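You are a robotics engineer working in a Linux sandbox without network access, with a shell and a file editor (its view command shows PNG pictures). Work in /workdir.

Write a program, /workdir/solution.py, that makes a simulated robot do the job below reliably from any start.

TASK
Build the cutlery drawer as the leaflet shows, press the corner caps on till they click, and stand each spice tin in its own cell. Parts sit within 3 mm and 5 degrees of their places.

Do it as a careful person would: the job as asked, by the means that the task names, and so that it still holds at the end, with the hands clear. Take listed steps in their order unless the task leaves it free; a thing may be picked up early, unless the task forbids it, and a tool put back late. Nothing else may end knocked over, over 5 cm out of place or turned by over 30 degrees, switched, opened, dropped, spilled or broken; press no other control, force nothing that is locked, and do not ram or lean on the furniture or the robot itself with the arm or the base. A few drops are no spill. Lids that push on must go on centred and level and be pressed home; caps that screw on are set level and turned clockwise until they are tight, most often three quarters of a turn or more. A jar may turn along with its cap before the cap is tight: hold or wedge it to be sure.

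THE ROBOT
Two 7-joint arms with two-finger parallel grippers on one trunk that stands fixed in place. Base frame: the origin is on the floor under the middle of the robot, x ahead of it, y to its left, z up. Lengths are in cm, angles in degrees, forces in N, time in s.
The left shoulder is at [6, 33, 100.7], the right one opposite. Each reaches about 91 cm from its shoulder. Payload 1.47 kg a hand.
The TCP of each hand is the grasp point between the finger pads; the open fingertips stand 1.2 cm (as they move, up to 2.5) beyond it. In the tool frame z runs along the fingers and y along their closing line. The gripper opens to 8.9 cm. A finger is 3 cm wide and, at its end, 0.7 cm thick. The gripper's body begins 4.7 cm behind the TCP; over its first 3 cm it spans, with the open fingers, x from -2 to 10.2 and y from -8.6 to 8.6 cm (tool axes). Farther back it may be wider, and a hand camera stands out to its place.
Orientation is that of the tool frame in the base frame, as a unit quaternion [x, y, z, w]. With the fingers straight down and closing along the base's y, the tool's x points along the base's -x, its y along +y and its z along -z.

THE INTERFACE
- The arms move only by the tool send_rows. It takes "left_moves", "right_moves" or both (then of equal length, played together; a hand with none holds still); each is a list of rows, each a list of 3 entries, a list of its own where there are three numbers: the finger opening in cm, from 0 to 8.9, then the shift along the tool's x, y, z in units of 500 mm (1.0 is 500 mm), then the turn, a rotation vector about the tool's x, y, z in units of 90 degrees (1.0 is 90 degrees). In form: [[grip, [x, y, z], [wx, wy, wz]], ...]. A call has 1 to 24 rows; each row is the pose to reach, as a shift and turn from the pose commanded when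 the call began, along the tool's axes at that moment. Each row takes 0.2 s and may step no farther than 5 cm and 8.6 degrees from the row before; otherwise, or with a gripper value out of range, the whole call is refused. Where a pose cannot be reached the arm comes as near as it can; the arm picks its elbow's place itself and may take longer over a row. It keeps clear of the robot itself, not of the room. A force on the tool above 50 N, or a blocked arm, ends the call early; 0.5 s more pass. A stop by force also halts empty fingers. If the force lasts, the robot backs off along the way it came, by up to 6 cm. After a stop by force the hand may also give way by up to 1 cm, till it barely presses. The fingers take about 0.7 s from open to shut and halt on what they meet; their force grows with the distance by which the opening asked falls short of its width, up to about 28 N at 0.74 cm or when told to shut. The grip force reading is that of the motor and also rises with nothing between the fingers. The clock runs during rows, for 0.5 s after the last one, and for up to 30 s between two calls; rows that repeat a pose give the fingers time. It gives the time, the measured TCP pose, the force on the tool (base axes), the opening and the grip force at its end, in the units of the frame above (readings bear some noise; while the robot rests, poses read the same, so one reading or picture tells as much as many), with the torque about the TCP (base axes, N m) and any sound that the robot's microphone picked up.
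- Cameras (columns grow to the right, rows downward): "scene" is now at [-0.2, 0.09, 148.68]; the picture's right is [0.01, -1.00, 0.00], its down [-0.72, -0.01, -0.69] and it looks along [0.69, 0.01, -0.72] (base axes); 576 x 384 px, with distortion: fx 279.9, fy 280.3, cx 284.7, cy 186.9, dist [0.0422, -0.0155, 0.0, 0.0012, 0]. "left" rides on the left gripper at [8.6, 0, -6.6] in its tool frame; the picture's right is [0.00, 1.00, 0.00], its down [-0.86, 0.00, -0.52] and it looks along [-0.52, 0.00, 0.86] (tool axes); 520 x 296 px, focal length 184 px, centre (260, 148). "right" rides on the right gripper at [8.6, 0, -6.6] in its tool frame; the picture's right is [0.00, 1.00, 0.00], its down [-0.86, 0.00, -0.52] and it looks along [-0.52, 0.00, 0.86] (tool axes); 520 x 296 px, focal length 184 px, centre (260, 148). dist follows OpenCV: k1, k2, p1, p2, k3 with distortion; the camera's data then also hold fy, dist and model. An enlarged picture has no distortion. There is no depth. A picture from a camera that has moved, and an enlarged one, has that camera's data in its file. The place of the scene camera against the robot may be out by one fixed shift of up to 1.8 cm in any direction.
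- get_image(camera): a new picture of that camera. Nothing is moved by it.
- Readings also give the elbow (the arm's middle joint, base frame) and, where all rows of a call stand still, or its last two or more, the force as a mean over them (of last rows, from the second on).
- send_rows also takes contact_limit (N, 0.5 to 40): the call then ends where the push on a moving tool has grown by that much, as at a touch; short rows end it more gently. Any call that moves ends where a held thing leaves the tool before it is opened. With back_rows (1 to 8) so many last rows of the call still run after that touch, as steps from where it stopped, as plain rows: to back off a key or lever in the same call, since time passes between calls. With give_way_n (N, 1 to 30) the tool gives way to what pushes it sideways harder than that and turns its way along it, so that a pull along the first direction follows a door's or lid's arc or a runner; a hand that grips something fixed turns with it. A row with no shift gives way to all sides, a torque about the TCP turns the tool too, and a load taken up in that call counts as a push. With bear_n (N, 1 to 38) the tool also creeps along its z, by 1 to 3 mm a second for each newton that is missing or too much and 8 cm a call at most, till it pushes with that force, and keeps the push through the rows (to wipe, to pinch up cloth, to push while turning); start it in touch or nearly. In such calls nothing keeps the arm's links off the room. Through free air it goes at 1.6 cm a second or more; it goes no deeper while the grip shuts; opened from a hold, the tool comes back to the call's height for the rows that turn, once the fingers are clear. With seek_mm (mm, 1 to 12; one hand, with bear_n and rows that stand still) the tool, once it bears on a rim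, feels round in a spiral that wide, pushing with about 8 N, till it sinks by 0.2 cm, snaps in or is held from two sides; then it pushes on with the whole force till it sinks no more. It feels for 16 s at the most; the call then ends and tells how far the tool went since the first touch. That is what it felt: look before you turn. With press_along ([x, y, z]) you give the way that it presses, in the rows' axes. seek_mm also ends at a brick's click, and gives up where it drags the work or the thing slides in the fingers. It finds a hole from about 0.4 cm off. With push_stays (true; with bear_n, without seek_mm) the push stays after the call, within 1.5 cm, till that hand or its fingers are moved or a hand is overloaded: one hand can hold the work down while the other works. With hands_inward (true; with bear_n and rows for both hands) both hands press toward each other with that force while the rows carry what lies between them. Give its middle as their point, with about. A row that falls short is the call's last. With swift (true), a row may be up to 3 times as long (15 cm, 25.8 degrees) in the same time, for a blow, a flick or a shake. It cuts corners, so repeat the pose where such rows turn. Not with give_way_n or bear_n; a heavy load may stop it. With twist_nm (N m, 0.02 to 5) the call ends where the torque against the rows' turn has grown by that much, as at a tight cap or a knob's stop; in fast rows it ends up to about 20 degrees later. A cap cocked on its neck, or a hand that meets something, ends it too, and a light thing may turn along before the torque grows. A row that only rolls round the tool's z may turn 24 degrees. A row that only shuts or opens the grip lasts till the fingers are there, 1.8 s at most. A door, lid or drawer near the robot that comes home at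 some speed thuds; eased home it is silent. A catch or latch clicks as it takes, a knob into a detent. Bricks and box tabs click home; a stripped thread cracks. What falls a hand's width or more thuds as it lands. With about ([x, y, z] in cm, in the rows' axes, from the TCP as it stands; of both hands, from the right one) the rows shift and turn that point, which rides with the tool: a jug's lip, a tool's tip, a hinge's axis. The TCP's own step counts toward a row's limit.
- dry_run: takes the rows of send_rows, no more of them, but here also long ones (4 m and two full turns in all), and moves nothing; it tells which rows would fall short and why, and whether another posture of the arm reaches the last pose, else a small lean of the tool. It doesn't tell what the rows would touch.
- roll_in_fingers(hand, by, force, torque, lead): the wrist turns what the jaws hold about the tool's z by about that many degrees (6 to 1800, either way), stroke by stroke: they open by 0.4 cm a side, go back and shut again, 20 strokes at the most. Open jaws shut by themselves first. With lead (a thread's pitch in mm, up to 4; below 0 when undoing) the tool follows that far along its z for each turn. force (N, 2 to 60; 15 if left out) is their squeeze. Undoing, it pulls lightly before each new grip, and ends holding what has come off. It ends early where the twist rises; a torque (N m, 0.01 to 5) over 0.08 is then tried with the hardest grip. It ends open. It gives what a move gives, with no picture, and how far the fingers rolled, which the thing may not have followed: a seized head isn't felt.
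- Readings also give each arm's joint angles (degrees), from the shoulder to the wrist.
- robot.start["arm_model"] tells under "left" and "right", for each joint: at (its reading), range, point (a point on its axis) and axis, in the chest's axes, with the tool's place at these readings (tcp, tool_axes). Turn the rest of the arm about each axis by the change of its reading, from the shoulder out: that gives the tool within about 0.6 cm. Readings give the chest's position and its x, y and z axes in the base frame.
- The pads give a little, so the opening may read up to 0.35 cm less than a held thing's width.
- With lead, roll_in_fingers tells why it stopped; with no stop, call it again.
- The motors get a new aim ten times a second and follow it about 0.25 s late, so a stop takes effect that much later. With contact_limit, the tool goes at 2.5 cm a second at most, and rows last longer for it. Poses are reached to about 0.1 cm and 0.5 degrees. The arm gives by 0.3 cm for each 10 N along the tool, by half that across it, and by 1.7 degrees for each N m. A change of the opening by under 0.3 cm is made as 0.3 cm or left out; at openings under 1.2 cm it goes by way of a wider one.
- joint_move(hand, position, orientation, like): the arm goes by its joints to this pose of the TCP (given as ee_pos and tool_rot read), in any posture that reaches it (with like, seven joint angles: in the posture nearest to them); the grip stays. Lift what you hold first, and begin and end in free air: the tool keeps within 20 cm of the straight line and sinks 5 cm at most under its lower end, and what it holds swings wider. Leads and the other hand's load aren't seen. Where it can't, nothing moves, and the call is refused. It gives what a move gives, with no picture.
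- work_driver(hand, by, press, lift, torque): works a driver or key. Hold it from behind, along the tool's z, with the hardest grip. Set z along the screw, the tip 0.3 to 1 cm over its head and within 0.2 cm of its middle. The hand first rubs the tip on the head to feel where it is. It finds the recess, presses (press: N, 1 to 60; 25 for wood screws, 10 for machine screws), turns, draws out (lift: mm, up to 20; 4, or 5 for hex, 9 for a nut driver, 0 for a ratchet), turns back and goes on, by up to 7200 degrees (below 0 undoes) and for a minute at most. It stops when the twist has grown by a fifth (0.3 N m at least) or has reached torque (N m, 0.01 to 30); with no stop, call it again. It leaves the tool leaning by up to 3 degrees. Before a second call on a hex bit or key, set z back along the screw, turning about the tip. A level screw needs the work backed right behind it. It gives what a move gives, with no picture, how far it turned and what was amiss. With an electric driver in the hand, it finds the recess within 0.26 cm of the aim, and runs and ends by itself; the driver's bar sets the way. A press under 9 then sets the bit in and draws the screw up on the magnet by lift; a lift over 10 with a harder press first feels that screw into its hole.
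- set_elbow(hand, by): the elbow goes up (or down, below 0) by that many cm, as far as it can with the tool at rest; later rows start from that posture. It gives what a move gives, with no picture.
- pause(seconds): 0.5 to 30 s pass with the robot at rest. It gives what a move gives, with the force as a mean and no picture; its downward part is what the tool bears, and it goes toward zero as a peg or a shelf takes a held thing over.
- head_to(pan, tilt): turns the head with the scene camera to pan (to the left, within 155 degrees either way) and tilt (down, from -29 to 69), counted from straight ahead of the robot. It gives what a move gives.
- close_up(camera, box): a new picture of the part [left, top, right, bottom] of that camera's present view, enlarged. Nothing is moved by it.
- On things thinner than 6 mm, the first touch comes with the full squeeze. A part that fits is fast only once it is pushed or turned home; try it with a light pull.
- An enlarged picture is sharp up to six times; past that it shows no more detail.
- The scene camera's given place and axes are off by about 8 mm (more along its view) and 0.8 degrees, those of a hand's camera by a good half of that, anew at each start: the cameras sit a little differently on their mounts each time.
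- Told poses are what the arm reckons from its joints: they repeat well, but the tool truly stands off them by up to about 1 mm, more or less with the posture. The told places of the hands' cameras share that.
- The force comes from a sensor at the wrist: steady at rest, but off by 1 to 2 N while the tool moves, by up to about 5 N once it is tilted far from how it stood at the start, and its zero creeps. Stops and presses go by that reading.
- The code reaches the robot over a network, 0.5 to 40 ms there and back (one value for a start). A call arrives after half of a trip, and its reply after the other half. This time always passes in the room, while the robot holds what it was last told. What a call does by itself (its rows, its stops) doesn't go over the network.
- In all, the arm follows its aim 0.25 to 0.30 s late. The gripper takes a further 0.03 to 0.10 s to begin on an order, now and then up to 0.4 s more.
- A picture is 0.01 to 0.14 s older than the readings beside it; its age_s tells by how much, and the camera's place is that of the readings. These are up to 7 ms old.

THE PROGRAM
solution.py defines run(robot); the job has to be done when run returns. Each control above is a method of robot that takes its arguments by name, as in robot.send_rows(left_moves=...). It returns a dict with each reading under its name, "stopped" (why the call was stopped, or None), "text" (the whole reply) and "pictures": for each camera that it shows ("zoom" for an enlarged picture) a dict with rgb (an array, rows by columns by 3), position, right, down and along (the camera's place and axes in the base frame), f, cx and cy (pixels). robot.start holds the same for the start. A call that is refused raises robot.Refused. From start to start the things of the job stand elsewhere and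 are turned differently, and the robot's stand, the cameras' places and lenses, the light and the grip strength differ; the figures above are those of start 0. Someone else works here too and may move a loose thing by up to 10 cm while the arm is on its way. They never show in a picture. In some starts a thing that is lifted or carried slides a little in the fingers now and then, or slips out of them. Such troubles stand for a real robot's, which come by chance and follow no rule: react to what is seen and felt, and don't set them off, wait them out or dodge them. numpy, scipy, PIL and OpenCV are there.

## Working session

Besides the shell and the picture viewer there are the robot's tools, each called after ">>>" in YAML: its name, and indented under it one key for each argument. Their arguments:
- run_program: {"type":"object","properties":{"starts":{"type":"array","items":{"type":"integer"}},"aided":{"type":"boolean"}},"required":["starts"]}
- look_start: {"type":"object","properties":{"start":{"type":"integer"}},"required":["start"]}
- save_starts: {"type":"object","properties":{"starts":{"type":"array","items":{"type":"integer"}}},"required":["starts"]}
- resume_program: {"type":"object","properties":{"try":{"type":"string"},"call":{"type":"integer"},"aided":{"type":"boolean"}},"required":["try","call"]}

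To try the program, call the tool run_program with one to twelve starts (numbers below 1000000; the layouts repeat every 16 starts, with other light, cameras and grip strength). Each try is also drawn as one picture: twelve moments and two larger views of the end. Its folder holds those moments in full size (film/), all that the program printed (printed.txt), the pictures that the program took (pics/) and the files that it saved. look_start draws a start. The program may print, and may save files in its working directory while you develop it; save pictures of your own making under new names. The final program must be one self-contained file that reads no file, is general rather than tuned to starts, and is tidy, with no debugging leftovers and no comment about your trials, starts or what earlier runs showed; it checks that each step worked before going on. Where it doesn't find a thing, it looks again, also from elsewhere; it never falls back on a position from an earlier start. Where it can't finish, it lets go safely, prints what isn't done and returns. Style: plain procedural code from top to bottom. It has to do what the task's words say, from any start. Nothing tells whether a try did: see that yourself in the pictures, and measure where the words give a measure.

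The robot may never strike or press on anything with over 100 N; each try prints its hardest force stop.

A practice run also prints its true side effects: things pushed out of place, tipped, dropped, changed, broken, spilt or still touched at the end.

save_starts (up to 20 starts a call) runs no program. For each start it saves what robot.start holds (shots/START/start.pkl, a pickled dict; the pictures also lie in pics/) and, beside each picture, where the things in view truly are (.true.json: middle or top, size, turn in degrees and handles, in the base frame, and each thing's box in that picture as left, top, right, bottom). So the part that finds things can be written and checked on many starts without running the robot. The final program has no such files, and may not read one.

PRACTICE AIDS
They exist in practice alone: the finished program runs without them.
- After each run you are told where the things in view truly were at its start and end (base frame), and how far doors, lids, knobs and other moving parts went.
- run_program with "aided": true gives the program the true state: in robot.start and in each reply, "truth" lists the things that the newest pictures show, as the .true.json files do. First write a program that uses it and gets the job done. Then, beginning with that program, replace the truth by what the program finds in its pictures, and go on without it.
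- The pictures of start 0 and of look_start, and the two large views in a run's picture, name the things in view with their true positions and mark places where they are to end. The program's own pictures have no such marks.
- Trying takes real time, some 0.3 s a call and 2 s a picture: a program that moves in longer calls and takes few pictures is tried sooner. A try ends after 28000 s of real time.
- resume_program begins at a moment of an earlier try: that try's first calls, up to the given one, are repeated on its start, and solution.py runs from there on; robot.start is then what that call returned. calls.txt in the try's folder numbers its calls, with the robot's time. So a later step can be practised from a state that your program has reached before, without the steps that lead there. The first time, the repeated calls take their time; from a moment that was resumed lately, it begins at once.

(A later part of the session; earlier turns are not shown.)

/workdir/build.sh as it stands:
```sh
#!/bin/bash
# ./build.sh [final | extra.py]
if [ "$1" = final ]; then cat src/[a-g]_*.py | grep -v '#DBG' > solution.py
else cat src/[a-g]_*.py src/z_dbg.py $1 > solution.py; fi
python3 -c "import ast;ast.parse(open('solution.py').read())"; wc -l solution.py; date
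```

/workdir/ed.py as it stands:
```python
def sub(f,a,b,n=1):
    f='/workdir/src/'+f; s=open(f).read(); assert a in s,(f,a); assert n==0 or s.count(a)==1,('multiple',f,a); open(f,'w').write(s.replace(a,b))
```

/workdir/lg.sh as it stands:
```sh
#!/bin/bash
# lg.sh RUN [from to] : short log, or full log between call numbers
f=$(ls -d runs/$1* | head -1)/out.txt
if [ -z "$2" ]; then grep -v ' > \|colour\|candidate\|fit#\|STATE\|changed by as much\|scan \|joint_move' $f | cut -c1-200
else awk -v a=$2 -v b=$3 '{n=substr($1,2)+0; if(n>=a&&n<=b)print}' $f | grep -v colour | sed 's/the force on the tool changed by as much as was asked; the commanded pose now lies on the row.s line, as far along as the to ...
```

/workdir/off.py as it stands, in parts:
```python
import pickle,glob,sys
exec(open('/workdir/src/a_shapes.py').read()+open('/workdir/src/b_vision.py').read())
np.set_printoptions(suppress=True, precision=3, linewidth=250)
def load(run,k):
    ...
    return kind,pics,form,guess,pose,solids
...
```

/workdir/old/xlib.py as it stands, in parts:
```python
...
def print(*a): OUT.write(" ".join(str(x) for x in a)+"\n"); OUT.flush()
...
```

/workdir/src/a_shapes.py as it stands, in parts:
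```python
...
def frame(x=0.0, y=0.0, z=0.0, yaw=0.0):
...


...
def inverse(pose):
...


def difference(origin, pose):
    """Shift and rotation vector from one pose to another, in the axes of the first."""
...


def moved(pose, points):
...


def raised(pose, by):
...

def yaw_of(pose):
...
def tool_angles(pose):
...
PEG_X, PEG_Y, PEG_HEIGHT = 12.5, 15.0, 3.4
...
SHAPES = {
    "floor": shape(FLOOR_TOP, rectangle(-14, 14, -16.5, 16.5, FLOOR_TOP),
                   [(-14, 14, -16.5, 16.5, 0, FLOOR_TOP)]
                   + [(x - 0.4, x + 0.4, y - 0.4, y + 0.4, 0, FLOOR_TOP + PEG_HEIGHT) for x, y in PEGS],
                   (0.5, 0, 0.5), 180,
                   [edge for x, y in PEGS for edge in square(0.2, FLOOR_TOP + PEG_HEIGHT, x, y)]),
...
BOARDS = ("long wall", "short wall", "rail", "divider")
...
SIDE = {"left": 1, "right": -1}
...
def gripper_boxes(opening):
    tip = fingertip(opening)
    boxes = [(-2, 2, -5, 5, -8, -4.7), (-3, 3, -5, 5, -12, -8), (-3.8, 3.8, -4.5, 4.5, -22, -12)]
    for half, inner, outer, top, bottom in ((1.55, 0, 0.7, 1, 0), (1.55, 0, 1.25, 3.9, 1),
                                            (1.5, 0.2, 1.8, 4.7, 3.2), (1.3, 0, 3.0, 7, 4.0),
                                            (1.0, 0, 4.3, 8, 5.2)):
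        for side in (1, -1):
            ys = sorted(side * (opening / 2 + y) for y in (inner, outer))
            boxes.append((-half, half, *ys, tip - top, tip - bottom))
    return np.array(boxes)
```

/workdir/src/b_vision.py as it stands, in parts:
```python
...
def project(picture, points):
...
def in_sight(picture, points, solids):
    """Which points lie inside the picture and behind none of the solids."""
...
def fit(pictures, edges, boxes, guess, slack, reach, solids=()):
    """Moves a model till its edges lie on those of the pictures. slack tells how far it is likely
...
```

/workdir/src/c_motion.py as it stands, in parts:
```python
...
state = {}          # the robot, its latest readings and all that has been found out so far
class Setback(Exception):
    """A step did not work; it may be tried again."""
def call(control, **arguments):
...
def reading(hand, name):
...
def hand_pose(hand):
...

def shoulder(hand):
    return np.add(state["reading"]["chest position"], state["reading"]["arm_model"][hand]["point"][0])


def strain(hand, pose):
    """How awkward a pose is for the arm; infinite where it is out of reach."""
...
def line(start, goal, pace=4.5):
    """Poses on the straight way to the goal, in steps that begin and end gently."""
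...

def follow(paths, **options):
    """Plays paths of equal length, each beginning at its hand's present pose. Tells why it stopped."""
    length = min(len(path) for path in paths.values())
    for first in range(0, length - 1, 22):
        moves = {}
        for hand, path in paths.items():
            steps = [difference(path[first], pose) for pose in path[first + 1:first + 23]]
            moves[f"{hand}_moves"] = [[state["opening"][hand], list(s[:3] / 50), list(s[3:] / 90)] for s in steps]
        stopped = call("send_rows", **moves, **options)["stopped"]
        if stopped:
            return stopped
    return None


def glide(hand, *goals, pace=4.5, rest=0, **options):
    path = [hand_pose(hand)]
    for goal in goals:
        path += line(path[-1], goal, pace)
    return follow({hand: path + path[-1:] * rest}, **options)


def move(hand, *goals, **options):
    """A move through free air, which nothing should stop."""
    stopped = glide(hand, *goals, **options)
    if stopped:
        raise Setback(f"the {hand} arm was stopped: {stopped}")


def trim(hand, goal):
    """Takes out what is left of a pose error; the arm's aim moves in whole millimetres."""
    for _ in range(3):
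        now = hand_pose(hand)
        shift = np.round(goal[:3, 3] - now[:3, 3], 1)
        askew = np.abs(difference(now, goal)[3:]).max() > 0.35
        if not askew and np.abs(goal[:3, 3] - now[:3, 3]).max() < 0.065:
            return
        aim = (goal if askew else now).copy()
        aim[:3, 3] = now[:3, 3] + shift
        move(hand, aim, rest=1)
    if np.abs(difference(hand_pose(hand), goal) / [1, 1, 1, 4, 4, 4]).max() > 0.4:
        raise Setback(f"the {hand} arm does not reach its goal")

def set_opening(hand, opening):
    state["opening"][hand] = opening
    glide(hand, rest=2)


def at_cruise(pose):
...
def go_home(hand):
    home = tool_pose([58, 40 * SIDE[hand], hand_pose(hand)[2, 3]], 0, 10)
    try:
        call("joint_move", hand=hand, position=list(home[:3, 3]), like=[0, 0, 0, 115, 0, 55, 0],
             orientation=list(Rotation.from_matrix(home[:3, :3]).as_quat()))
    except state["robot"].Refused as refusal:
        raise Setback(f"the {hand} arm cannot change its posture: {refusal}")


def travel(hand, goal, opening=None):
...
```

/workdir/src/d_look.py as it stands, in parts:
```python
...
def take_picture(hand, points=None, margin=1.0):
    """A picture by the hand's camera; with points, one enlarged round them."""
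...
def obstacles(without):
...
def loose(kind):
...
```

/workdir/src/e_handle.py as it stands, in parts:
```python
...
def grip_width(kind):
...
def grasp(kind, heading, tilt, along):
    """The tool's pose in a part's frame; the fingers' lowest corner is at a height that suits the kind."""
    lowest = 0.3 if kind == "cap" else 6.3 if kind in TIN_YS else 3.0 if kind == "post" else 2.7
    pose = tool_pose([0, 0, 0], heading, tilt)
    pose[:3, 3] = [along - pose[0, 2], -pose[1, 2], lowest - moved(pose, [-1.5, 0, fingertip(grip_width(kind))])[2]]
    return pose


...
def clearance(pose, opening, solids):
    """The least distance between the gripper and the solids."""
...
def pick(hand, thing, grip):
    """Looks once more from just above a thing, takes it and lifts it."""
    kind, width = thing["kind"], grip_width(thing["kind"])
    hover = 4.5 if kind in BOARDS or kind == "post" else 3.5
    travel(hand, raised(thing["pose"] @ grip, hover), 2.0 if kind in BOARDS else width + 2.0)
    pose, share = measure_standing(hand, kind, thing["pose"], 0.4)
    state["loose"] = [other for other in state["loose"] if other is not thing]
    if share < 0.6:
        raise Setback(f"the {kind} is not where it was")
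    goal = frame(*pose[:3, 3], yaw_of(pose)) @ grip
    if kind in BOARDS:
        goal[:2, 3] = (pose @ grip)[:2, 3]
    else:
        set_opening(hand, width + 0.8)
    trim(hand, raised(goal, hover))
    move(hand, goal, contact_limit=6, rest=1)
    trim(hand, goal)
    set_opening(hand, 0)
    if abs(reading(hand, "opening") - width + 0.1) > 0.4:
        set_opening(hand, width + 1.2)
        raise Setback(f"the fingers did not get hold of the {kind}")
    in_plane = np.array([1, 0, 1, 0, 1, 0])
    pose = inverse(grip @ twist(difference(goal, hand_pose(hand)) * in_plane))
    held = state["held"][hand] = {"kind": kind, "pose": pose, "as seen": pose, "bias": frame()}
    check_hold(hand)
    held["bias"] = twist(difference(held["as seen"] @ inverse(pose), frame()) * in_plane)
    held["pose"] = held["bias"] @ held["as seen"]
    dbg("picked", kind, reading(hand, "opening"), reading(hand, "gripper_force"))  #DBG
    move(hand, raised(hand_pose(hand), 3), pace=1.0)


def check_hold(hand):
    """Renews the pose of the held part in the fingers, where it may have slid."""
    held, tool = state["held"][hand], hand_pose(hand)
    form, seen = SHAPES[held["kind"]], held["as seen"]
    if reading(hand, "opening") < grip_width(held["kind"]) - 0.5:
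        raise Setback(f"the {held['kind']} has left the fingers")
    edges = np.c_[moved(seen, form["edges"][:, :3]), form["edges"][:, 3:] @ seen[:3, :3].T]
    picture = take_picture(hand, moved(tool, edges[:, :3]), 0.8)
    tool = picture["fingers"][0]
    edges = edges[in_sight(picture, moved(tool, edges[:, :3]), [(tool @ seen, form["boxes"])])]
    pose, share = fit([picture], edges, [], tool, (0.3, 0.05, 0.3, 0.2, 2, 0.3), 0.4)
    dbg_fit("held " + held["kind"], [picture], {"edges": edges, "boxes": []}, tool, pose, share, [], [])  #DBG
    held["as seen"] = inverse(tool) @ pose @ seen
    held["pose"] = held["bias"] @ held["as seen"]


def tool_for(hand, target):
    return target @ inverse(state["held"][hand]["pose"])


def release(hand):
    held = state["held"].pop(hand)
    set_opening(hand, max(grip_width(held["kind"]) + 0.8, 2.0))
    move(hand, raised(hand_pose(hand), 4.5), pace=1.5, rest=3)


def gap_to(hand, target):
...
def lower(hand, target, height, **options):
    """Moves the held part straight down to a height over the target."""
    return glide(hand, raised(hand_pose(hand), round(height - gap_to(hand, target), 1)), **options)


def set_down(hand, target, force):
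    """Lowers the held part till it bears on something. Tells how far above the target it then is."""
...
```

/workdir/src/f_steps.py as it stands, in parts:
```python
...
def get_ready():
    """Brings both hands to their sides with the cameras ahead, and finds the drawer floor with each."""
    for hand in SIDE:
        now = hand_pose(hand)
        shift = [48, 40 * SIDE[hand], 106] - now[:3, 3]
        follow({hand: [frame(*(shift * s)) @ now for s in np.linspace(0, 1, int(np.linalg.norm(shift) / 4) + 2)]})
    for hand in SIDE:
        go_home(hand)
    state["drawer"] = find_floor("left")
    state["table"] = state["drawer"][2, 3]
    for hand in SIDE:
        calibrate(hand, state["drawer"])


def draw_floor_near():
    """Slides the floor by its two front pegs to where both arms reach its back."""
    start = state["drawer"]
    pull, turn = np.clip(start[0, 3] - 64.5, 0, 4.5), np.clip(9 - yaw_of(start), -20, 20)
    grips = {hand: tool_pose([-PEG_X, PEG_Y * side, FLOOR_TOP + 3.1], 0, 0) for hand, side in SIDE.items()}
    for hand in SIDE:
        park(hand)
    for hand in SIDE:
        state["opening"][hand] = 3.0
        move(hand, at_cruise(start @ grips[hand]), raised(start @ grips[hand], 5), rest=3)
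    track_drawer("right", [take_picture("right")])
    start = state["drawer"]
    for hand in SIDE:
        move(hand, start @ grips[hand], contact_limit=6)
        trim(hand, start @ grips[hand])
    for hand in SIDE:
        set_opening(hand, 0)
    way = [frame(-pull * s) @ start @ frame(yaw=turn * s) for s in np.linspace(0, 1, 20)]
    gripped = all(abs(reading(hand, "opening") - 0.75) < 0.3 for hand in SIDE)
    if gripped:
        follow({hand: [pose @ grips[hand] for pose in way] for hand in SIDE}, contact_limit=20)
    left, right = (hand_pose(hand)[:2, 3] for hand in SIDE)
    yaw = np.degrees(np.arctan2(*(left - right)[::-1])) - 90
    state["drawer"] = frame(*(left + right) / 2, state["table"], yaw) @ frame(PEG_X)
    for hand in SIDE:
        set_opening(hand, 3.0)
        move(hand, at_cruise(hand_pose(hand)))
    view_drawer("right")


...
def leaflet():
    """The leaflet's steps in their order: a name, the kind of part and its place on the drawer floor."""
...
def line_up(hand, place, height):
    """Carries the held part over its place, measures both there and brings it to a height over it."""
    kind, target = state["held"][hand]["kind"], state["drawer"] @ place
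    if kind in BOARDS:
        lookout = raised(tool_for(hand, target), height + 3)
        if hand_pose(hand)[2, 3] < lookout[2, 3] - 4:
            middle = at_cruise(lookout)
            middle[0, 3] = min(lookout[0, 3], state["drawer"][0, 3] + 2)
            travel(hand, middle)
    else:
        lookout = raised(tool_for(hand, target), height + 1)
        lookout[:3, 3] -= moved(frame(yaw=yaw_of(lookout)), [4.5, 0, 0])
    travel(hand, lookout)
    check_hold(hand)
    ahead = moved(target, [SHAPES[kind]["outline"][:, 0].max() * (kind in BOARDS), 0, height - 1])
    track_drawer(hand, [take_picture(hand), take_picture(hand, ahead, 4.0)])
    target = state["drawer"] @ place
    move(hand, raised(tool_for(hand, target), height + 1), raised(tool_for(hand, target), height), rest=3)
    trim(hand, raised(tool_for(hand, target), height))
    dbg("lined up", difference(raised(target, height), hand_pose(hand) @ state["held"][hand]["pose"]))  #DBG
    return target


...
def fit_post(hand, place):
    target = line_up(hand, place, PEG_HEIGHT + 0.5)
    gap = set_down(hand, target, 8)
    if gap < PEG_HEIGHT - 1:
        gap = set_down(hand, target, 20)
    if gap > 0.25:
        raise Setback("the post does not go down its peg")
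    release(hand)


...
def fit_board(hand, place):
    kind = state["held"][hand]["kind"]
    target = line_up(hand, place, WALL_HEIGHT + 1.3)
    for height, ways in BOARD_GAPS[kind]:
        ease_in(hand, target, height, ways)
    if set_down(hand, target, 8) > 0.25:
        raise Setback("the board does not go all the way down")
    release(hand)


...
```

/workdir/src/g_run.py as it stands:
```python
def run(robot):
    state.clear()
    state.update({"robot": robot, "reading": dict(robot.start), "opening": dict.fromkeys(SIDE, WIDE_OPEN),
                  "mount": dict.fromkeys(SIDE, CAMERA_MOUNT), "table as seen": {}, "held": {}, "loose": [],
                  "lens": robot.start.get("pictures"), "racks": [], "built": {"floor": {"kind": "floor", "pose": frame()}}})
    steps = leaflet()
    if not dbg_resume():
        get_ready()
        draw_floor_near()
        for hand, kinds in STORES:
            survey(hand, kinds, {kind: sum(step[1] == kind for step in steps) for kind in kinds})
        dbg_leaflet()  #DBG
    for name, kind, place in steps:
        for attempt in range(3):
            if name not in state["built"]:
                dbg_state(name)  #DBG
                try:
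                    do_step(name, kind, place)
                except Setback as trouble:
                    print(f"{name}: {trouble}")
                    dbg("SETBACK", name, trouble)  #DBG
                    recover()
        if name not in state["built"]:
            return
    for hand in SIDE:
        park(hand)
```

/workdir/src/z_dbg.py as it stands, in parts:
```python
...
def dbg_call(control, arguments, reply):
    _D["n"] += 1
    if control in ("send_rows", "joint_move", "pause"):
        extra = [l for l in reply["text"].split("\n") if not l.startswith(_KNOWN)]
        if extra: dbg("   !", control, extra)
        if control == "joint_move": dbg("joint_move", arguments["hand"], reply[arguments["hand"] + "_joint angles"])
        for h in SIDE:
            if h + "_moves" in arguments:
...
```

View /workdir/m1.png

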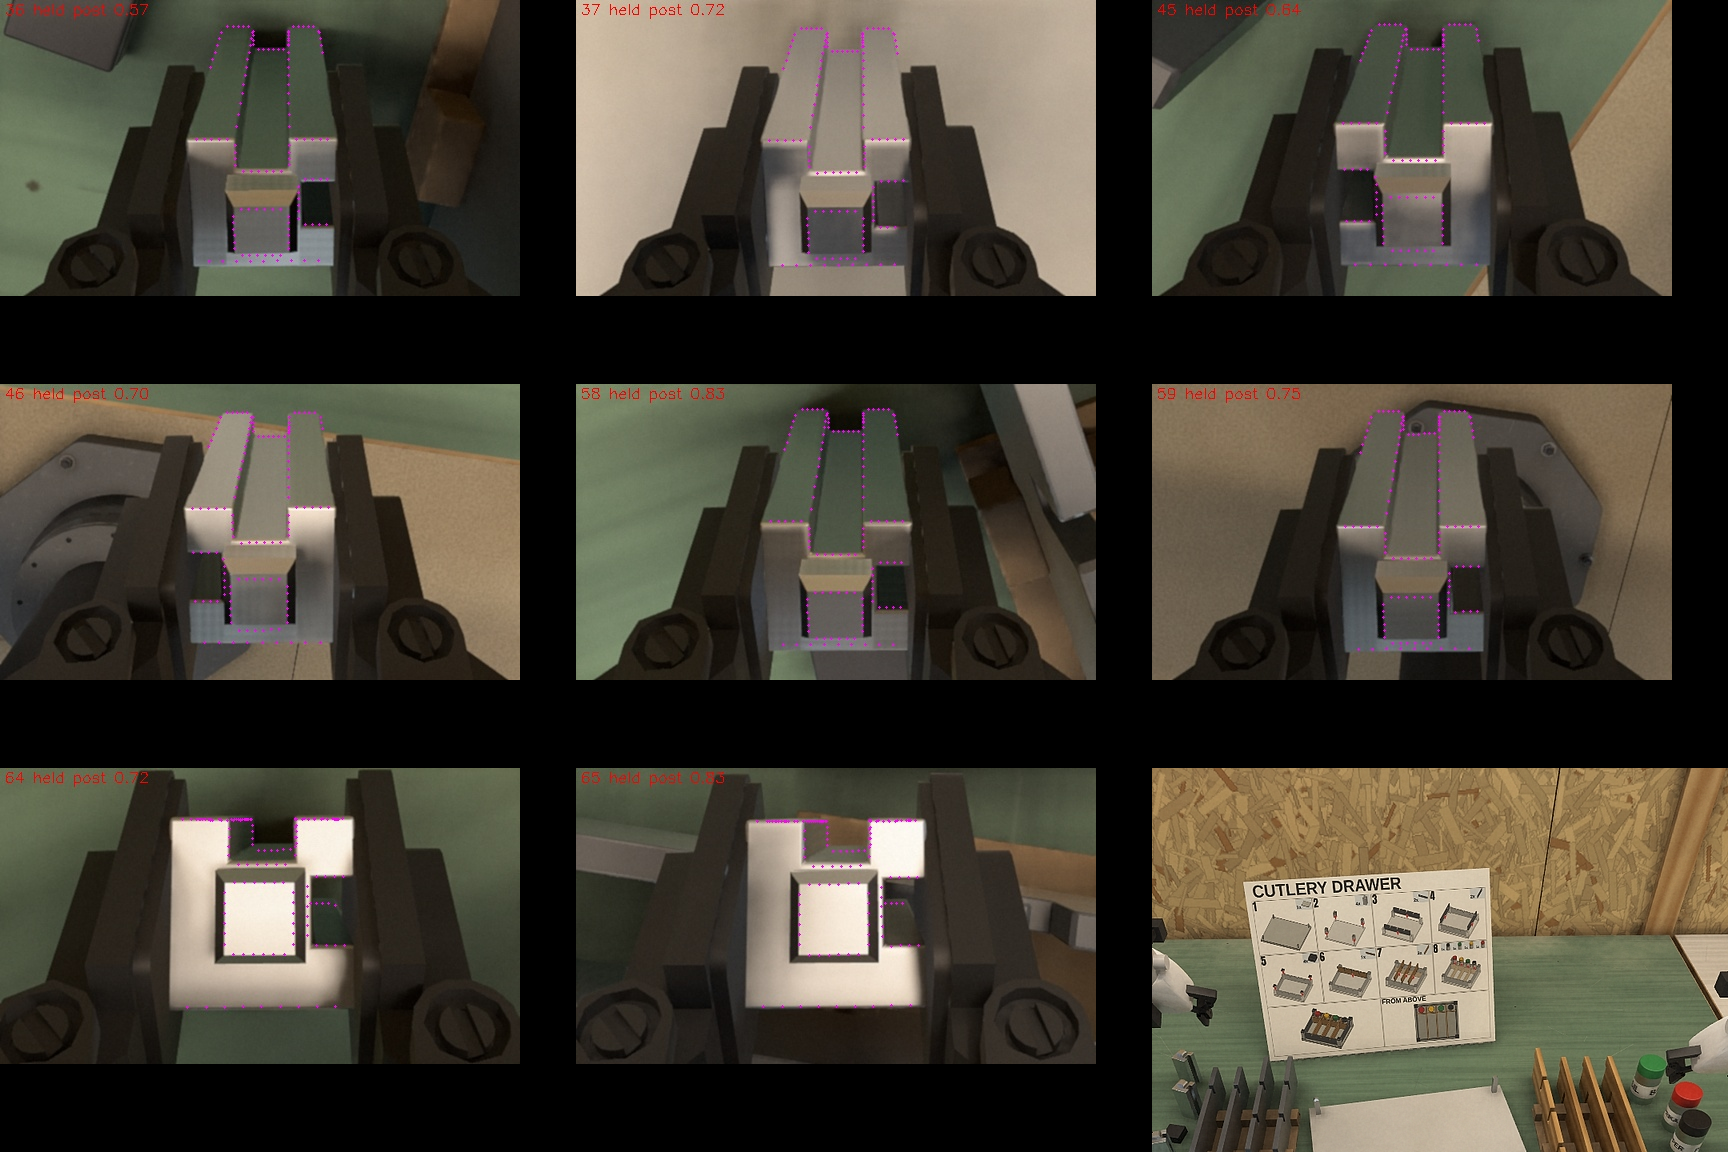

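```bash
cd /workdir
cat > st.py <<'E'
import pickle,glob,sys
exec(''.join(open(f).read() for f in sorted(glob.glob('/workdir/src/[a-g]_*.py'))))
np.set_printoptions(suppress=True, precision=2, linewidth=250)
def dbg(*a): print(*a)
def dbg_fit(*a): pass
def show(T): return "(%.2f %.2f %.2f y%.1f)"%(*T[:3,3],yaw_of(T))
def load_state(run,n):
    old=pickle.load(open(f'/workdir/runs/{run}/state{n}.pkl','rb'))
    state.update(old); state['reading']={'arm_model':old['arm_model'],'chest position':old.get('chest',[0,0,100.7])}
E
cat > t2.py <<'E'
from st import *
load_state('010_start3',261)
print(shoulder('left'),shoulder('right'))
for name,kind,place in leaflet():
    if name not in('back wall','cross rail'): continue
    hand='left' if 'wall' in kind else 'right'
    t=loose(kind)[0]; print(name,show(t['pose']))
    for along in (-2,-4,-5,-6):
      for tilt in (30,33,36,39,42,45):
        g=grasp(kind,0,tilt,along); P=state['drawer']@place@g
        fl=P[:3,3]-24.7*P[:3,2]-shoulder(hand); a=fl@P[:3,2]; w=np.hypot(a,np.sqrt(fl@fl-a*a)-7.6)
        print(along,tilt,'wrist %.1f'%w,'strain %.1f %.1f'%(strain(hand,t['pose']@g),strain(hand,P)),'clear %.2f %.2f'%(clearance(t['pose']@g,1.6,obstacles(t)),clearance(P,1.6,obstacles(t))))
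E
python3 t2.py; grep -h 'chest pos' runs/*/calls.txt | head -2; python3 -c "
import pickle
for s in range(16):
    d=pickle.load(open(f'/workdir/shots/{s}/start.pkl','rb')); print(s,d['chest position'],end='; ')"
```

```text
[  6.   33.  100.7] [  6.  -33.  100.7]
back wall (69.50 24.16 74.28 y0.2)
-2 30 wrist 63.5 strain 0.0 5.3 clear 0.19 2.66
-2 33 wrist 63.1 strain 0.1 4.6 clear 0.09 2.65
-2 36 wrist 62.7 strain 0.2 4.0 clear 0.00 2.65
-2 39 wrist 62.3 strain 0.3 3.5 clear 0.00 2.65
-2 42 wrist 62.0 strain 0.4 3.1 clear 0.00 2.65
-2 45 wrist 61.7 strain 0.5 2.8 clear 0.00 2.65
-4 30 wrist 62.7 strain 0.2 4.1 clear 0.19 2.66
-4 33 wrist 62.3 strain 0.4 3.5 clear 0.09 2.65
-4 36 wrist 61.9 strain 0.5 3.0 clear 0.00 2.65
-4 39 wrist 61.6 strain 0.7 2.6 clear 0.00 2.65
-4 42 wrist 61.3 strain 0.8 2.3 clear 0.00 2.65
-4 45 wrist 61.0 strain 1.0 2.0 clear 0.00 2.65
-5 30 wrist 62.3 strain 0.4 3.5 clear 0.19 2.66
-5 33 wrist 61.9 strain 0.6 3.0 clear 0.09 2.65
-5 36 wrist 61.6 strain 0.8 2.6 clear 0.00 2.65
-5 39 wrist 61.2 strain 1.0 2.2 clear 0.00 2.65
-5 42 wrist 61.0 strain 1.1 2.0 clear 0.00 2.65
-5 45 wrist 60.7 strain 1.3 1.7 clear 0.00 2.55
-6 30 wrist 62.0 strain 0.6 3.1 clear 0.19 2.66
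-6 33 wrist 61.6 strain 0.8 2.6 clear 0.09 2.65
-6 36 wrist 61.2 strain 1.1 2.2 clear 0.00 2.65
-6 39 wrist 60.9 strain 1.3 1.9 clear 0.00 2.65
-6 42 wrist 60.6 strain 1.5 1.7 clear 0.00 2.65
-6 45 wrist 60.4 strain 1.7 1.5 clear 0.00 2.29
cross rail (69.49 -22.12 74.35 y0.3)
-2 30 wrist 62.4 strain 0.0 4.1 clear 0.25 2.66
-2 33 wrist 62.3 strain 0.1 4.0 clear 0.15 2.65
-2 36 wrist 62.2 strain 0.1 3.9 clear 0.04 2.65
-2 39 wrist 62.1 strain 0.2 3.9 clear 0.00 2.65
-2 42 wrist 62.1 strain 0.3 3.9 clear 0.00 2.65
-2 45 wrist 62.1 strain 0.4 3.9 clear 0.00 2.65
-4 30 wrist 62.2 strain 0.2 3.9 clear 0.25 2.66
-4 33 wrist 62.1 strain 0.3 3.9 clear 0.15 2.65
-4 36 wrist 62.1 strain 0.4 3.8 clear 0.04 2.65
-4 39 wrist 62.0 strain 0.6 3.9 clear 0.00 2.65
-4 42 wrist 62.0 strain 0.7 3.9 clear 0.00 2.65
-4 45 wrist 62.1 strain 0.9 4.0 clear 0.00 2.65
-5 30 wrist 62.2 strain 0.3 3.9 clear 0.25 2.66
-5 33 wrist 62.1 strain 0.5 3.9 clear 0.15 2.65
-5 36 wrist 62.0 strain 0.7 3.9 clear 0.04 2.65
-5 39 wrist 62.0 strain 0.9 3.9 clear 0.00 2.65
-5 42 wrist 62.0 strain 1.0 4.0 clear 0.00 2.65
-5 45 wrist 62.1 strain 1.2 4.1 clear 0.00 2.36
-6 30 wrist 62.1 strain 0.5 3.9 clear 0.25 2.66
-6 33 wrist 62.1 strain 0.7 3.9 clear 0.15 2.65
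-6 36 wrist 62.0 strain 0.9 3.9 clear 0.04 2.65
-6 39 wrist 62.0 strain 1.2 4.0 clear 0.00 2.65
-6 42 wrist 62.0 strain 1.3 4.1 clear 0.00 2.58
-6 45 wrist 62.1 strain 1.5 4.2 clear 0.00 2.14
0 [-0.0, -0.01, 100.7]; 1 [0.0, 0.01, 100.7]; 2 [0.01, -0.02, 100.72]; 3 [0.01, 0.01, 100.72]; 4 [-0.01, -0.01, 100.7]; 5 [0.01, -0.01, 100.7]; 6 [0.02, 0.0, 100.71]; 7 [-0.01, 0.0, 100.7]; 8 [-0.01, 0.01, 100.71]; 9 [-0.0, -0.0, 100.69]; 10 [0.01, -0.02, 100.71]; 11 [-0.01, -0.01, 100.69]; 12 [0.0, 0.01, 100.7]; 13 [-0.02, -0.01, 100.69]; 14 [0.0, -0.01, 100.69]; 15 [0.0, 0.01, 100.7]; 
```

```bash
cd /workdir; python3 - <<'E'
from ed import sub
sub('a_shapes.py','''(1.5, 0.2, 1.8, 4.7, 3.2), (1.3, 0, 3.0, 7, 4.0),
                                            (1.0, 0, 4.3, 8, 5.2)):''','''(1.5, 0.2, 1.8, 4.7, 3.2), (1.3, 0, 2.4, 7, 4.0),
                                            (1.3, 0, 3.0, 7, 4.6), (1.0, 0, 4.3, 8, 5.2)):''')
sub('e_handle.py','else 2.7','else 2.9')
s=open('src/c_motion.py').read()
a=s.index('def follow('); b=s.index('def set_opening')
s=s[:a]+'''def follow(paths, **options):
    """Plays paths of equal length with one hand or both, and keeps track of each arm's aim.
    Tells why they stopped early, if they did."""
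    length = min(len(path) for path in paths.values())
    for first in range(0, length, 24):
        moves = {}
        for hand, path in paths.items():
            steps = [difference(aim(hand), pose) for pose in path[first:first + 24]]
            moves[f"{hand}_moves"] = [[state["opening"][hand], list(s[:3] / 50), list(s[3:] / 90)] for s in steps]
        reply = call("send_rows", **moves, **options)
        for hand, path in paths.items():
            rows = [aim(hand)] + path[first:first + 24]
            if "on the row's line" in reply["text"]:
                state["aim"][hand] = nearest_on(rows, reading(hand, "ee_pos"))
            else:
                state["aim"][hand] = hand_pose(hand) if "commanded pose" in reply["text"] else rows[-1]
            dbg_aim(hand, len(rows) - 1)  #DBG
        if reply["stopped"]:
            return reply["stopped"]
    return None


def nearest_on(path, point):
    poses = []
    for start, end in zip(path, path[1:]):
        step = end[:3, 3] - start[:3, 3]
        poses.append(frame(*step * np.clip((point - start[:3, 3]) @ step / (step @ step + 1e-9), 0, 1)) @ start)
    return min(poses, key=lambda pose: np.linalg.norm(pose[:3, 3] - point))


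def glide(hand, *goals, pace=4.5, rest=0, **options):
    """Goes straight from goal to goal; the arm takes aims in whole millimetres."""
    path = [aim(hand)]
    for goal in goals:
        path += line(path[-1], frame(*(goal[:3, 3].round(1) - goal[:3, 3])) @ goal, pace)
    return follow({hand: path[1:] + path[-1:] * rest}, **options)


def move(hand, *goals, **options):
    """A move through free air, which nothing should stop."""
    stopped = glide(hand, *goals, **options)
    if stopped:
        raise Setback(f"the {hand} arm was stopped: {stopped}")


def trim(hand, goal, **options):
    """Moves to a goal nearby and takes out what is left of the error there."""
    move(hand, goal, rest=2, **options)
    for _ in range(2):
        error = goal[:3, 3] - reading(hand, "ee_pos")
        if abs(error).max() > 0.085:
            move(hand, frame(*error * (abs(error) > 0.085)) @ aim(hand), rest=1)
    if np.abs(difference(hand_pose(hand), goal) / [1, 1, 1, 4, 4, 4]).max() > 0.4:
        raise Setback(f"the {hand} arm does not reach its goal")


'''+s[b:]
s=s.replace('''def shoulder(hand):''','''def aim(hand):
    return state["aim"][hand]


def shoulder(hand):''')
s=s.replace('at_cruise(hand_pose(hand))','at_cruise(aim(hand))').replace('now = hand_pose(hand)\n    low','now = aim(hand)\n    low')
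s=s.replace('''cannot change its posture: {refusal}")
''','''cannot change its posture: {refusal}")
    state["aim"][hand] = home
''')
open('src/c_motion.py','w').write(s)
sub('e_handle.py','''    trim(hand, raised(goal, hover))
    move(hand, goal, contact_limit=6, rest=1)
    trim(hand, goal)
''','''    move(hand, raised(goal, hover))
    trim(hand, goal, contact_limit=6)
''')
sub('e_handle.py','raised(hand_pose(hand),','raised(aim(hand),',0)
sub('e_handle.py','2.0 if kind in BOARDS else width + 2.0','width + (1.0 if kind in BOARDS else 2.0)')
sub('e_handle.py','max(grip_width(held["kind"]) + 0.8, 2.0)','grip_width(held["kind"]) + 0.9')
sub('e_handle.py','round(height - gap_to(hand, target), 1)','tool_for(hand, target)[2, 3] + height - aim(hand)[2, 3]')
sub('e_handle.py','''    held = state["held"][hand] = {"kind": kind, "pose": pose, "as seen": pose, "bias": frame()}
    check_hold(hand)
''','''    held = state["held"][hand] = {"kind": kind, "as seen": fit_held(hand, kind, pose)}
''')
s=open('src/e_handle.py').read()
a=s.index('def check_hold('); b=s.index('def tool_for')
s=s[:a]+'''def fit_held(hand, kind, guess):
    """The pose of the held part in the tool's frame, as the hand's camera sees it."""
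    form = SHAPES[kind]
    edges = np.c_[moved(guess, form["edges"][:, :3]), form["edges"][:, 3:] @ guess[:3, :3].T]
    picture = take_picture(hand, moved(hand_pose(hand), edges[:, :3]), 0.8)
    tool = picture["fingers"][0]
    edges = edges[in_sight(picture, moved(tool, edges[:, :3]), [(tool @ guess, form["boxes"])])]
    pose, share = fit([picture], edges, [], tool, (0.3, 0.05, 0.3, 0.2, 2, 0.3), 0.4)
    dbg_fit("held " + kind, [picture], {"edges": edges, "boxes": []}, tool, pose, share, [], [])  #DBG
    return inverse(tool) @ pose @ guess


def check_hold(hand):
    """Renews the pose of the held part in the fingers, if it has visibly slid."""
    held = state["held"][hand]
    if reading(hand, "opening") < grip_width(held["kind"]) - 0.5:
        raise Setback(f"the {held['kind']} has left the fingers")
    seen = fit_held(hand, held["kind"], held["as seen"])
    view = {"camera": state["mount"][hand], "f": 1.0, "centre": 0.0}
    before, now = (project(view, moved(pose, SHAPES[held["kind"]]["edges"][:, :3])) for pose in (held["as seen"], seen))
    shift = np.linalg.norm(now - before, axis=1)[abs(before[:, 1]) < 0.8].mean()
    dbg("hold shift", shift * 1000)  #DBG
    if shift > 0.006:
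        held["as seen"], held["pose"] = seen, held["bias"] @ seen


'''+s[b:]
open('src/e_handle.py','w').write(s)
sub('f_steps.py','at_cruise(hand_pose(hand))','at_cruise(aim(hand))',0)
sub('f_steps.py','''    move(hand, raised(tool_for(hand, target), height + 1), raised(tool_for(hand, target), height), rest=3)
''','''    move(hand, raised(tool_for(hand, target), height + 0.7))
''')
sub('f_steps.py','''    gap = set_down(hand, target, 8)
    if gap < PEG_HEIGHT - 1:
        gap = set_down(hand, target, 20)
    if gap > 0.25:''','''    if set_down(hand, target, 15) > 0.5:''')
sub('f_steps.py','''        move(hand, start @ grips[hand], contact_limit=6)
        trim(hand, start @ grips[hand])''','''        trim(hand, start @ grips[hand], contact_limit=6)''')
sub('f_steps.py','if set_down(hand, target, 8) > 0.25','if set_down(hand, target, 8) > 0.5')
sub('g_run.py','    steps = leaflet()\n','    state["aim"] = {hand: hand_pose(hand) for hand in SIDE}\n    steps = leaflet()\n')
s=open('src/z_dbg.py').read()
a=s.index('        for h in SIDE:'); b=s.index('def dbg_fit')
s=s[:a]+'''def dbg_aim(h, n):
    r = state["reading"]
    dbg("      >", h, n, reading(h, "ee_pos"), tool_angles(hand_pose(h)), "e", reading(h, "ee_pos") - aim(h)[:3, 3], tool_angles(hand_pose(h)) - tool_angles(aim(h)), r[h + "_opening"], r[h + "_wrist_force"], r[h + "_wrist_torque"], reading(h, "joint angles").round().astype(int))
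    with open("aims.txt", "a") as f: print(h, *aim(h)[:3].ravel(), *hand_pose(h)[:3].ravel(), *r[h + "_wrist_force"], file=f)
'''+s[b:]
open('src/z_dbg.py','w').write(s)
E
./build.sh
```

```text
1124 solution.py
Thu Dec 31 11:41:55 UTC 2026
```

>>> run_program:
  starts: [3]

```text
start 3: the program ran to its end; ended at 361 s after 285 calls; force stops 0; side effects: cutlery long0 is still touched; picture: runs/011_start3/film.png
truly, at the start (base frame, cm): drawer floor middle [65.8, -1.4, 76.5], turned -87.0 degrees; corner post middle [53.5, 31.8, 77.4], turned -58.0 degrees; corner post middle [65.6, 38.0, 77.4], turned -78.0 degrees; corner post middle [76.9, 36.6, 77.4], turned -112.0 degrees; corner post middle [84.7, 38.4, 77.4], turned -114.0 degrees; long drawer wall middle [69.5, 20.2, 77.4], turned 0.0 degrees; short drawer wall middle [69.5, 28.2, 77.4], turned 0.0 degrees; long drawer wall middle [69.5, 24.2, 77.4], turned 0.0 degrees; short drawer wall middle [69.5, 32.2, 77.4], turned 0.0 degrees; oak cross rail middle [69.5, -22.2, 77.4], turned 0.0 degrees; oak divider middle [69.5, -26.2, 77.4], turned 0.0 degrees; oak divider middle [69.5, -30.2, 77.4], turned 0.0 degrees; oak divider middle [69.5, -34.2, 77.4], turned 0.0 degrees; paprika tin middle [71.5, -44.0, 78.0], turned -89.0 degrees; turmeric tin middle [56.0, -42.8, 78.0], turned -114.0 degrees; basil tin middle [78.5, -40.3, 78.0], turned -109.0 degrees
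truly, at the end (base frame, cm): drawer floor middle [64.5, -1.4, 76.5], turned -81.0 degrees; corner post middle [54.4, -18.1, 79.0], turned 9.0 degrees; corner post middle [79.1, -14.4, 79.0], turned 98.0 degrees; corner post middle [50.0, 11.6, 79.0], turned -81.0 degrees; corner post middle [74.6, 15.2, 79.0], turned -173.0 degrees; long drawer wall middle [76.9, 0.3, 88.8], turned -81.0 degrees; short drawer wall middle [69.5, 28.2, 77.4], turned 0.0 degrees; long drawer wall middle [69.5, 24.2, 77.4], turned 0.0 degrees; short drawer wall middle [69.5, 32.2, 77.4], turned 0.0 degrees; oak cross rail middle [69.5, -22.2, 77.4], turned 0.0 degrees; oak divider middle [69.5, -26.2, 77.4], turned 0.0 degrees; oak divider middle [69.5, -30.2, 77.4], turned 0.0 degrees; oak divider middle [69.5, -34.2, 77.4], turned 0.0 degrees; paprika tin middle [71.5, -44.0, 78.0], turned -89.0 degrees; turmeric tin middle [56.0, -42.8, 78.0], turned -114.0 degrees; basil tin middle [78.5, -40.3, 78.0], turned -109.0 degrees
back right post: the post does not go down its peg
back wall: the board does not go all the way down
back wall: the board does not go all the way down
back wall: the board does not go all the way down
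```

```bash
cd /workdir; ./lg.sh 011; ./lg.sh 011 236 262; python3 - <<'E'
import numpy as np
from scipy.spatial.transform import Rotation as R
np.set_printoptions(suppress=True, precision=3, linewidth=250)
d=np.array([[float(x) for x in l.split()[1:]] for l in open('/workdir/runs/011_start3/aims.txt')])
A=d[:,:12].reshape(-1,3,4);M=d[:,12:24].reshape(-1,3,4)
e=M[:,:,3]-A[:,:,3]; print('pos err med/95',np.median(abs(e),0),np.percentile(abs(e),95,0),np.mean(e,0))
r=(R.from_matrix(M[:,:,:3])*R.from_matrix(A[:,:,:3]).inv()).as_rotvec(degrees=True); print('rot',np.median(abs(r),0),np.percentile(abs(r),95,0))
_,i=np.unique(A[:,:,:3].reshape(-1,9).round(2),axis=0,return_index=True); m=R.from_matrix(M[i,:,:3]); print(len(i))
reps={'rotvec':m.as_rotvec(),'quat':m.as_quat(canonical=True)*2}
for o in ('xyz','XYZ','zxy','yzx','xzy','yxz'): reps[o]=m.as_euler(o)
for nm,base in (('Y',R.from_quat([0,1,0,0])),('X',R.from_quat([1,0,0,0]))):
    reps['rel'+nm]=(m*base.inv()).as_rotvec()
for k,v in reps.items():
    qs=np.radians(np.arange(.25,.7,.00005)); s=np.array([np.mean(np.cos(2*np.pi*v/q)) for q in qs]); print(k,s.max().round(2),np.degrees(qs[s.argmax()]).round(4))
E
```

```text
[6 15s] floor 0.74 (66.00 -0.91 72.85 y3.8) 0.98
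[18 32s] calibrate left [ 0.46  0.26 -1.08 -0.02  0.14  0.16 65.78 -1.48 73.92  3.62] 0.11 6
[31 54s] calibrate right [-0.27  0.07  0.12 -0.31  0.01  0.21 65.83 -1.38 73.96  3.66] 0.08 6
[112 119s] plan post (65.56 38.00 73.89 y12.0) 6.60 left -0.34 [11.96 20.   -0.  ] [-81.17  20.     0.  ] False
[121 130s] picked post 2.59 27.9
[124 137s] hold shift 2.77
[127 143s] set_down -0.02 [ 0.  -0.5  0.4]
[129 146s] plan post (63.51 -1.45 75.57 y-81.2) 0.46 right 0.42 [98.83 25.   -0.  ] [ 8.83 25.   -0.  ] True
[137 161s] picked post 2.59 27.3
[140 168s] hold shift 1.93
[144 170s] lined up [-0.   -0.04  0.01 -0.09  0.24  0.1 ]
[145 172s] set_down 2.81 [ 1.3  0.1 -1.5]
[145 172s] SETBACK back right post the post does not go down its peg
[149 177s] hold shift 4.55
[154 180s] lined up [ 0.05  0.03 -0.03 -0.09  0.24  0.1 ]
[156 186s] set_down -0.03 [-2.5 -0.9  6.3]
[160 191s] confirm back right post [ 0.03 -0.01  0.01 -0.    0.03  0.17] 0.81
[164 197s] plan post (53.50 31.80 73.90 y31.3) 2.15 left 0.00 [-58.74  20.    -0.  ] [ 8.8 20.   0. ] True
[173 211s] picked post 2.59 28.1
[177 219s] hold shift 0.84
[181 222s] lined up [ 0.    0.03  0.05 -0.01 -0.05  0.14]
[183 229s] set_down -0.07 [-4.5  4.6 11.1]
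[187 234s] confirm front right post [-0.02  0.02 -0.02 -0.02 -0.05 -0.25] 0.88
[194 239s] plan post (76.90 36.59 73.89 y-21.6) 2.58 left -0.26 [-21.58  15.     0.  ] [ 8.74 15.    0.  ] True
[201 249s] picked post 2.59 27.8
[204 255s] hold shift 3.05
[208 257s] lined up [-0.02 -0.03 -0.02  0.05 -0.    0.08]
[210 263s] set_down 0.01 [-0.8  0.6  0.9]
[214 267s] confirm front left post [-0.02 -0.01  0.01 -0.06 -0.02  0.15] 0.97
[218 272s] plan post (84.66 38.39 73.89 y-24.0) 2.00 left -0.64 [-24.04  40.     0.  ] [-81.31  40.     0.  ] True
[225 282s] picked post 2.59 27.6
[228 288s] hold shift 3.05
[232 290s] lined up [-0.   -0.03  0.05  0.06  0.18 -0.04]
[234 297s] set_down -0.04 [-1.5  2.8 10.5]
[238 301s] confirm back left post [-0.01 -0.   -0.09 -0.07  0.11  0.3 ] 0.88
[238 301s] plan long wall (69.48 20.14 74.22 y0.1) 7.98 left -0.59 [ 0.11 36.    0.  ] [-81.33  36.    -0.  ] True
[247 312s] picked long wall 0.79 28.1
[251 320s] hold shift 9.76
[257 324s] lined up [ 0.04 -0.02 -0.02 -0.08  0.17 -0.2 ]
[259 328s]    ease 6.00 0.15 0.20 0.07 5.64
[260 331s] set_down 3.15 [-1.   2.8  0.7]
[260 331s] SETBACK back wall the board does not go all the way down
[264 335s] hold shift 11.96
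[268 337s] lined up [ 0.07 -0.09  0.   -0.19 -0.1  -0.11]
[270 341s]    ease 6.00 0.15 -0.10 -0.01 5.69
[271 344s] set_down 3.28 [0.3 0.  1.1]
[271 344s] SETBACK back wall the board does not go all the way down
[275 348s] hold shift 12.36
[280 351s] lined up [ 0.04 -0.02 -0.04 -0.04 -0.12 -0.03]
[282 356s]    ease 6.00 0.15 -0.50 0.04 5.72
[283 359s] set_down 3.47 [ 0.6 -0.6  1. ]
[283 359s] SETBACK back wall the board does not go all the way down
[236 300s] > left 7 [74.49 15.84 84.96] [-81.49 40.06 0.09] e [-0.01 -0.06 -0.04] [-0.08 -0.03 0.06] 3.53 [0.3, -0.1, 0.4] [0.02, 0.05, -0.04] [-34 73 68 73 -29 53 -66]
[237 301s] > left 2 [74.49 15.83 84.96] [-81.49 40.06 0.09] e [-0.01 -0.07 -0.04] [-0.08 -0.03 0.06] 5.00 [0.4, -0.1, 0.4] [0.04, 0.05, -0.04] [-34 73 68 73 -29 53 -66]
[238 301s] fit#65 post (74.63 15.27 75.46 y-81.0) d [-0.01 -0. -0.09 -0.07 0.11 0.3 ] 0.90 [0.97 0.88]
[238 301s] confirm back left post [-0.01 -0. -0.09 -0.07 0.11 0.3 ] 0.88
[238 301s] STATE saved back wall
[238 301s] plan long wall (69.48 20.14 74.22 y0.1) 7.98 left -0.59 [ 0.11 36. 0. ] [-81.33 36. -0. ] True
[239 303s] > left 3 [74.46 15.88 91.5 ] [-81.49 40.06 0.09] e [-0.04 -0.02 0. ] [-0.08 -0.03 0.06] 5.00 [0.0, 0.2, 0.0] [-0.04, 0.02, -0.01] [-34 67 70 70 -26 58 -65]
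[240 307s] > left 19 [68.85 20.08 84.45] [ 0.05 35.89 0.23] e [-0.05 -0.02 -0.05] [-0.06 -0.1 0.22] 1.80 [-0.3, 0.4, -0.1] [-0.05, -0.09, -0.06] [ 6 28 2 113 -58 6 63]
[243 307s] fit#66 long wall (69.43 20.17 74.19 y0.1) d [-0.05 0.04 -0.02 -0.12 0.01 0.03] 0.85 [0.97 0.82]
[244 308s] > left 1 [68.74 20.21 84.45] [ 0.05 35.89 0.23] e [-0.06 0.01 -0.05] [-0.09 -0.11 0.23] 1.80 [-0.5, 0.5, 0.1] [-0.05, -0.09, -0.06] [ 6 28 1 113 -58 6 63]
[245 311s] > left 3 [68.76 20.2 80.02] [ 0.05 35.89 0.23] e [-0.04 0. 0.02] [-0.09 -0.11 0.23] 1.80 [-0.5, 0.5, 0.0] [-0.06, -0.11, -0.07] [ 12 34 -7 110 -69 1 76]
[246 312s] > left 2 [68.76 20.19 80.03] [-0.09 35.89 0.27] e [-0.04 -0.01 0.03] [-0.23 -0.11 0.27] 0.79 [-0.2, 0.2, -0.1] [-0.05, -0.18, -0.08] [ 12 34 -6 110 -69 1 76]
[247 312s] fit#67 held long wall (68.75 20.18 80.21 y-0.1 lean144.0) d [ 0.1 0.01 -0.14 -0.03 0.04 0.08] 0.81 []
[247 312s] picked long wall 0.79 28.1
[248 314s] > left 4 [68.75 20.16 82.99] [-0.09 35.89 0.27] e [-0.05 -0.04 -0.01] [-0.23 -0.11 0.27] 0.79 [-0.5, 0.6, -1.1] [-0.06, -0.1, -0.08] [ 7 30 0 112 -62 5 68]
[249 318s] > left 19 [66.43 1.07 91.69] [-81.07 35.95 0.09] e [-0.07 -0.03 -0.01] [0.15 0.06 0.12] 0.79 [0.5, -0.1, -0.8] [0.02, 0.06, -0.04] [-27 57 68 89 -28 44 -46]
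[250 320s] > left 8 [76.74 1.09 91.71] [-81.07 35.95 0.09] e [-0.06 -0.01 0.01] [0.15 0.06 0.12] 0.79 [0.4, -0.2, -0.7] [0.03, 0.06, -0.04] [ -4 72 61 41 -26 64 -57]
[251 320s] fit#68 held long wall (76.76 0.99 91.58 y-81.0 lean145.2) d [ 0. -0.01 0.17 0. -1.14 -0. ] 0.96 []
[251 320s] hold shift 9.76
[253 320s] fit#69 drawer (64.50 -1.54 73.95 y8.6) d [-0.05 -0.08 0.04 -0. 0. -0.03] 0.86 []
[254 321s] > left 1 [76.6 1.03 89.47] [-81.41 36.86 -0.13] e [-0.1 -0.07 -0.03] [-0.15 -0.17 -0.09] 0.79 [0.4, 0.3, -0.9] [-0.02, 0.06, -0.05] [ -6 73 61 45 -26 61 -59]
[255 322s] > left 3 [76.59 1.07 88.82] [-81.41 36.86 -0.13] e [-0.11 -0.03 0.02] [-0.15 -0.17 -0.09] 0.79 [0.3, -0.1, -0.8] [0.03, 0.05, -0.04] [ -6 73 61 46 -26 60 -59]
[256 323s] > left 2 [76.87 1.06 88.81] [-81.41 36.86 -0.13] e [-0.03 -0.04 0.01] [-0.15 -0.17 -0.09] 0.79 [0.5, -0.2, -0.6] [0.04, 0.07, -0.05] [ -5 74 60 43 -26 61 -59]
[257 324s] > left 2 [76.74 1.05 88.8 ] [-81.41 36.86 -0.13] e [-0.06 -0.05 0. ] [-0.15 -0.17 -0.09] 0.79 [-0.1, -0.2, -0.7] [0.04, 0.0, 0.0] [ -5 74 61 44 -26 60 -59]
[257 324s] lined up [ 0.04 -0.02 -0.02 -0.08 0.17 -0.2 ]
[258 326s] > left 7 [76.75 1.07 87.88] [-81.41 36.86 -0.13] e [-0.05 -0.03 -0.02] [-0.15 -0.17 -0.09] 0.79 [0.4, -0.1, -0.5] [0.04, 0.06, -0.05] [ -5 74 60 45 -26 59 -59]
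[259 328s] > left 7 [76.79 1.05 87.16] [-81.37 36.93 -0.23] e [-0.01 -0.05 -0.04] [-0.11 -0.1 -0.2 ] 0.79 [0.2, 0.4, -0.3] [-0.03, 0.03, -0.02] [ -6 75 60 46 -26 59 -60]
[259 328s] ease 6.00 0.15 0.20 0.07 5.64
[260 331s] ! send_rows ["stopped in row 11 (left hand): TOUCH"]
[260 331s] > left 16 [76.78 1.3 84.67] [-81.27 37.55 -0.23] e [-0.02 0.2 -0. ] [-0.01 0.52 -0.19] 0.79 [-1.0, 2.8, 0.7] [-0.06, 0.07, -0.07] [ -6 76 60 48 -26 56 -61]
[260 331s] set_down 3.15 [-1. 2.8 0.7]
[260 331s] SETBACK back wall the board does not go all the way down
[261 333s] > left 6 [76.71 1.03 91.57] [-81.4 37.02 -0.14] e [-0.09 -0.07 0.07] [-0.14 -0.01 -0.11] 0.79 [0.2, 0.1, -0.6] [0.02, 0.03, -0.02] [ -4 72 60 42 -24 63 -59]
[262 333s] > right 1 [ 59.97 -46.01 99.17] [ 0.22 15.17 0.09] e [-0.03 -0.01 0.17] [0.22 0.17 0.09] 5.04 [0.5, 0.1, -0.4] [-0.02, 0.07, 0.0] [-60 7 47 112 -2 49 -13]
[262 333s] STATE saved back wall
pos err med/95 [0.04 0.03 0.02] [0.09 0.08 0.2 ] [-0.017 -0.013  0.046]
rot [0.095 0.099 0.095] [0.227 0.259 0.242]
37
rotvec 0.24 0.6587
quat 0.22 0.6929
xyz 0.42 0.6972
XYZ 0.28 0.6919
zxy 0.28 0.6163
yzx 0.37 0.6762
xzy 0.3 0.6614
yxz 0.3 0.6765
relY 0.22 0.3888
relX 0.24 0.549
```

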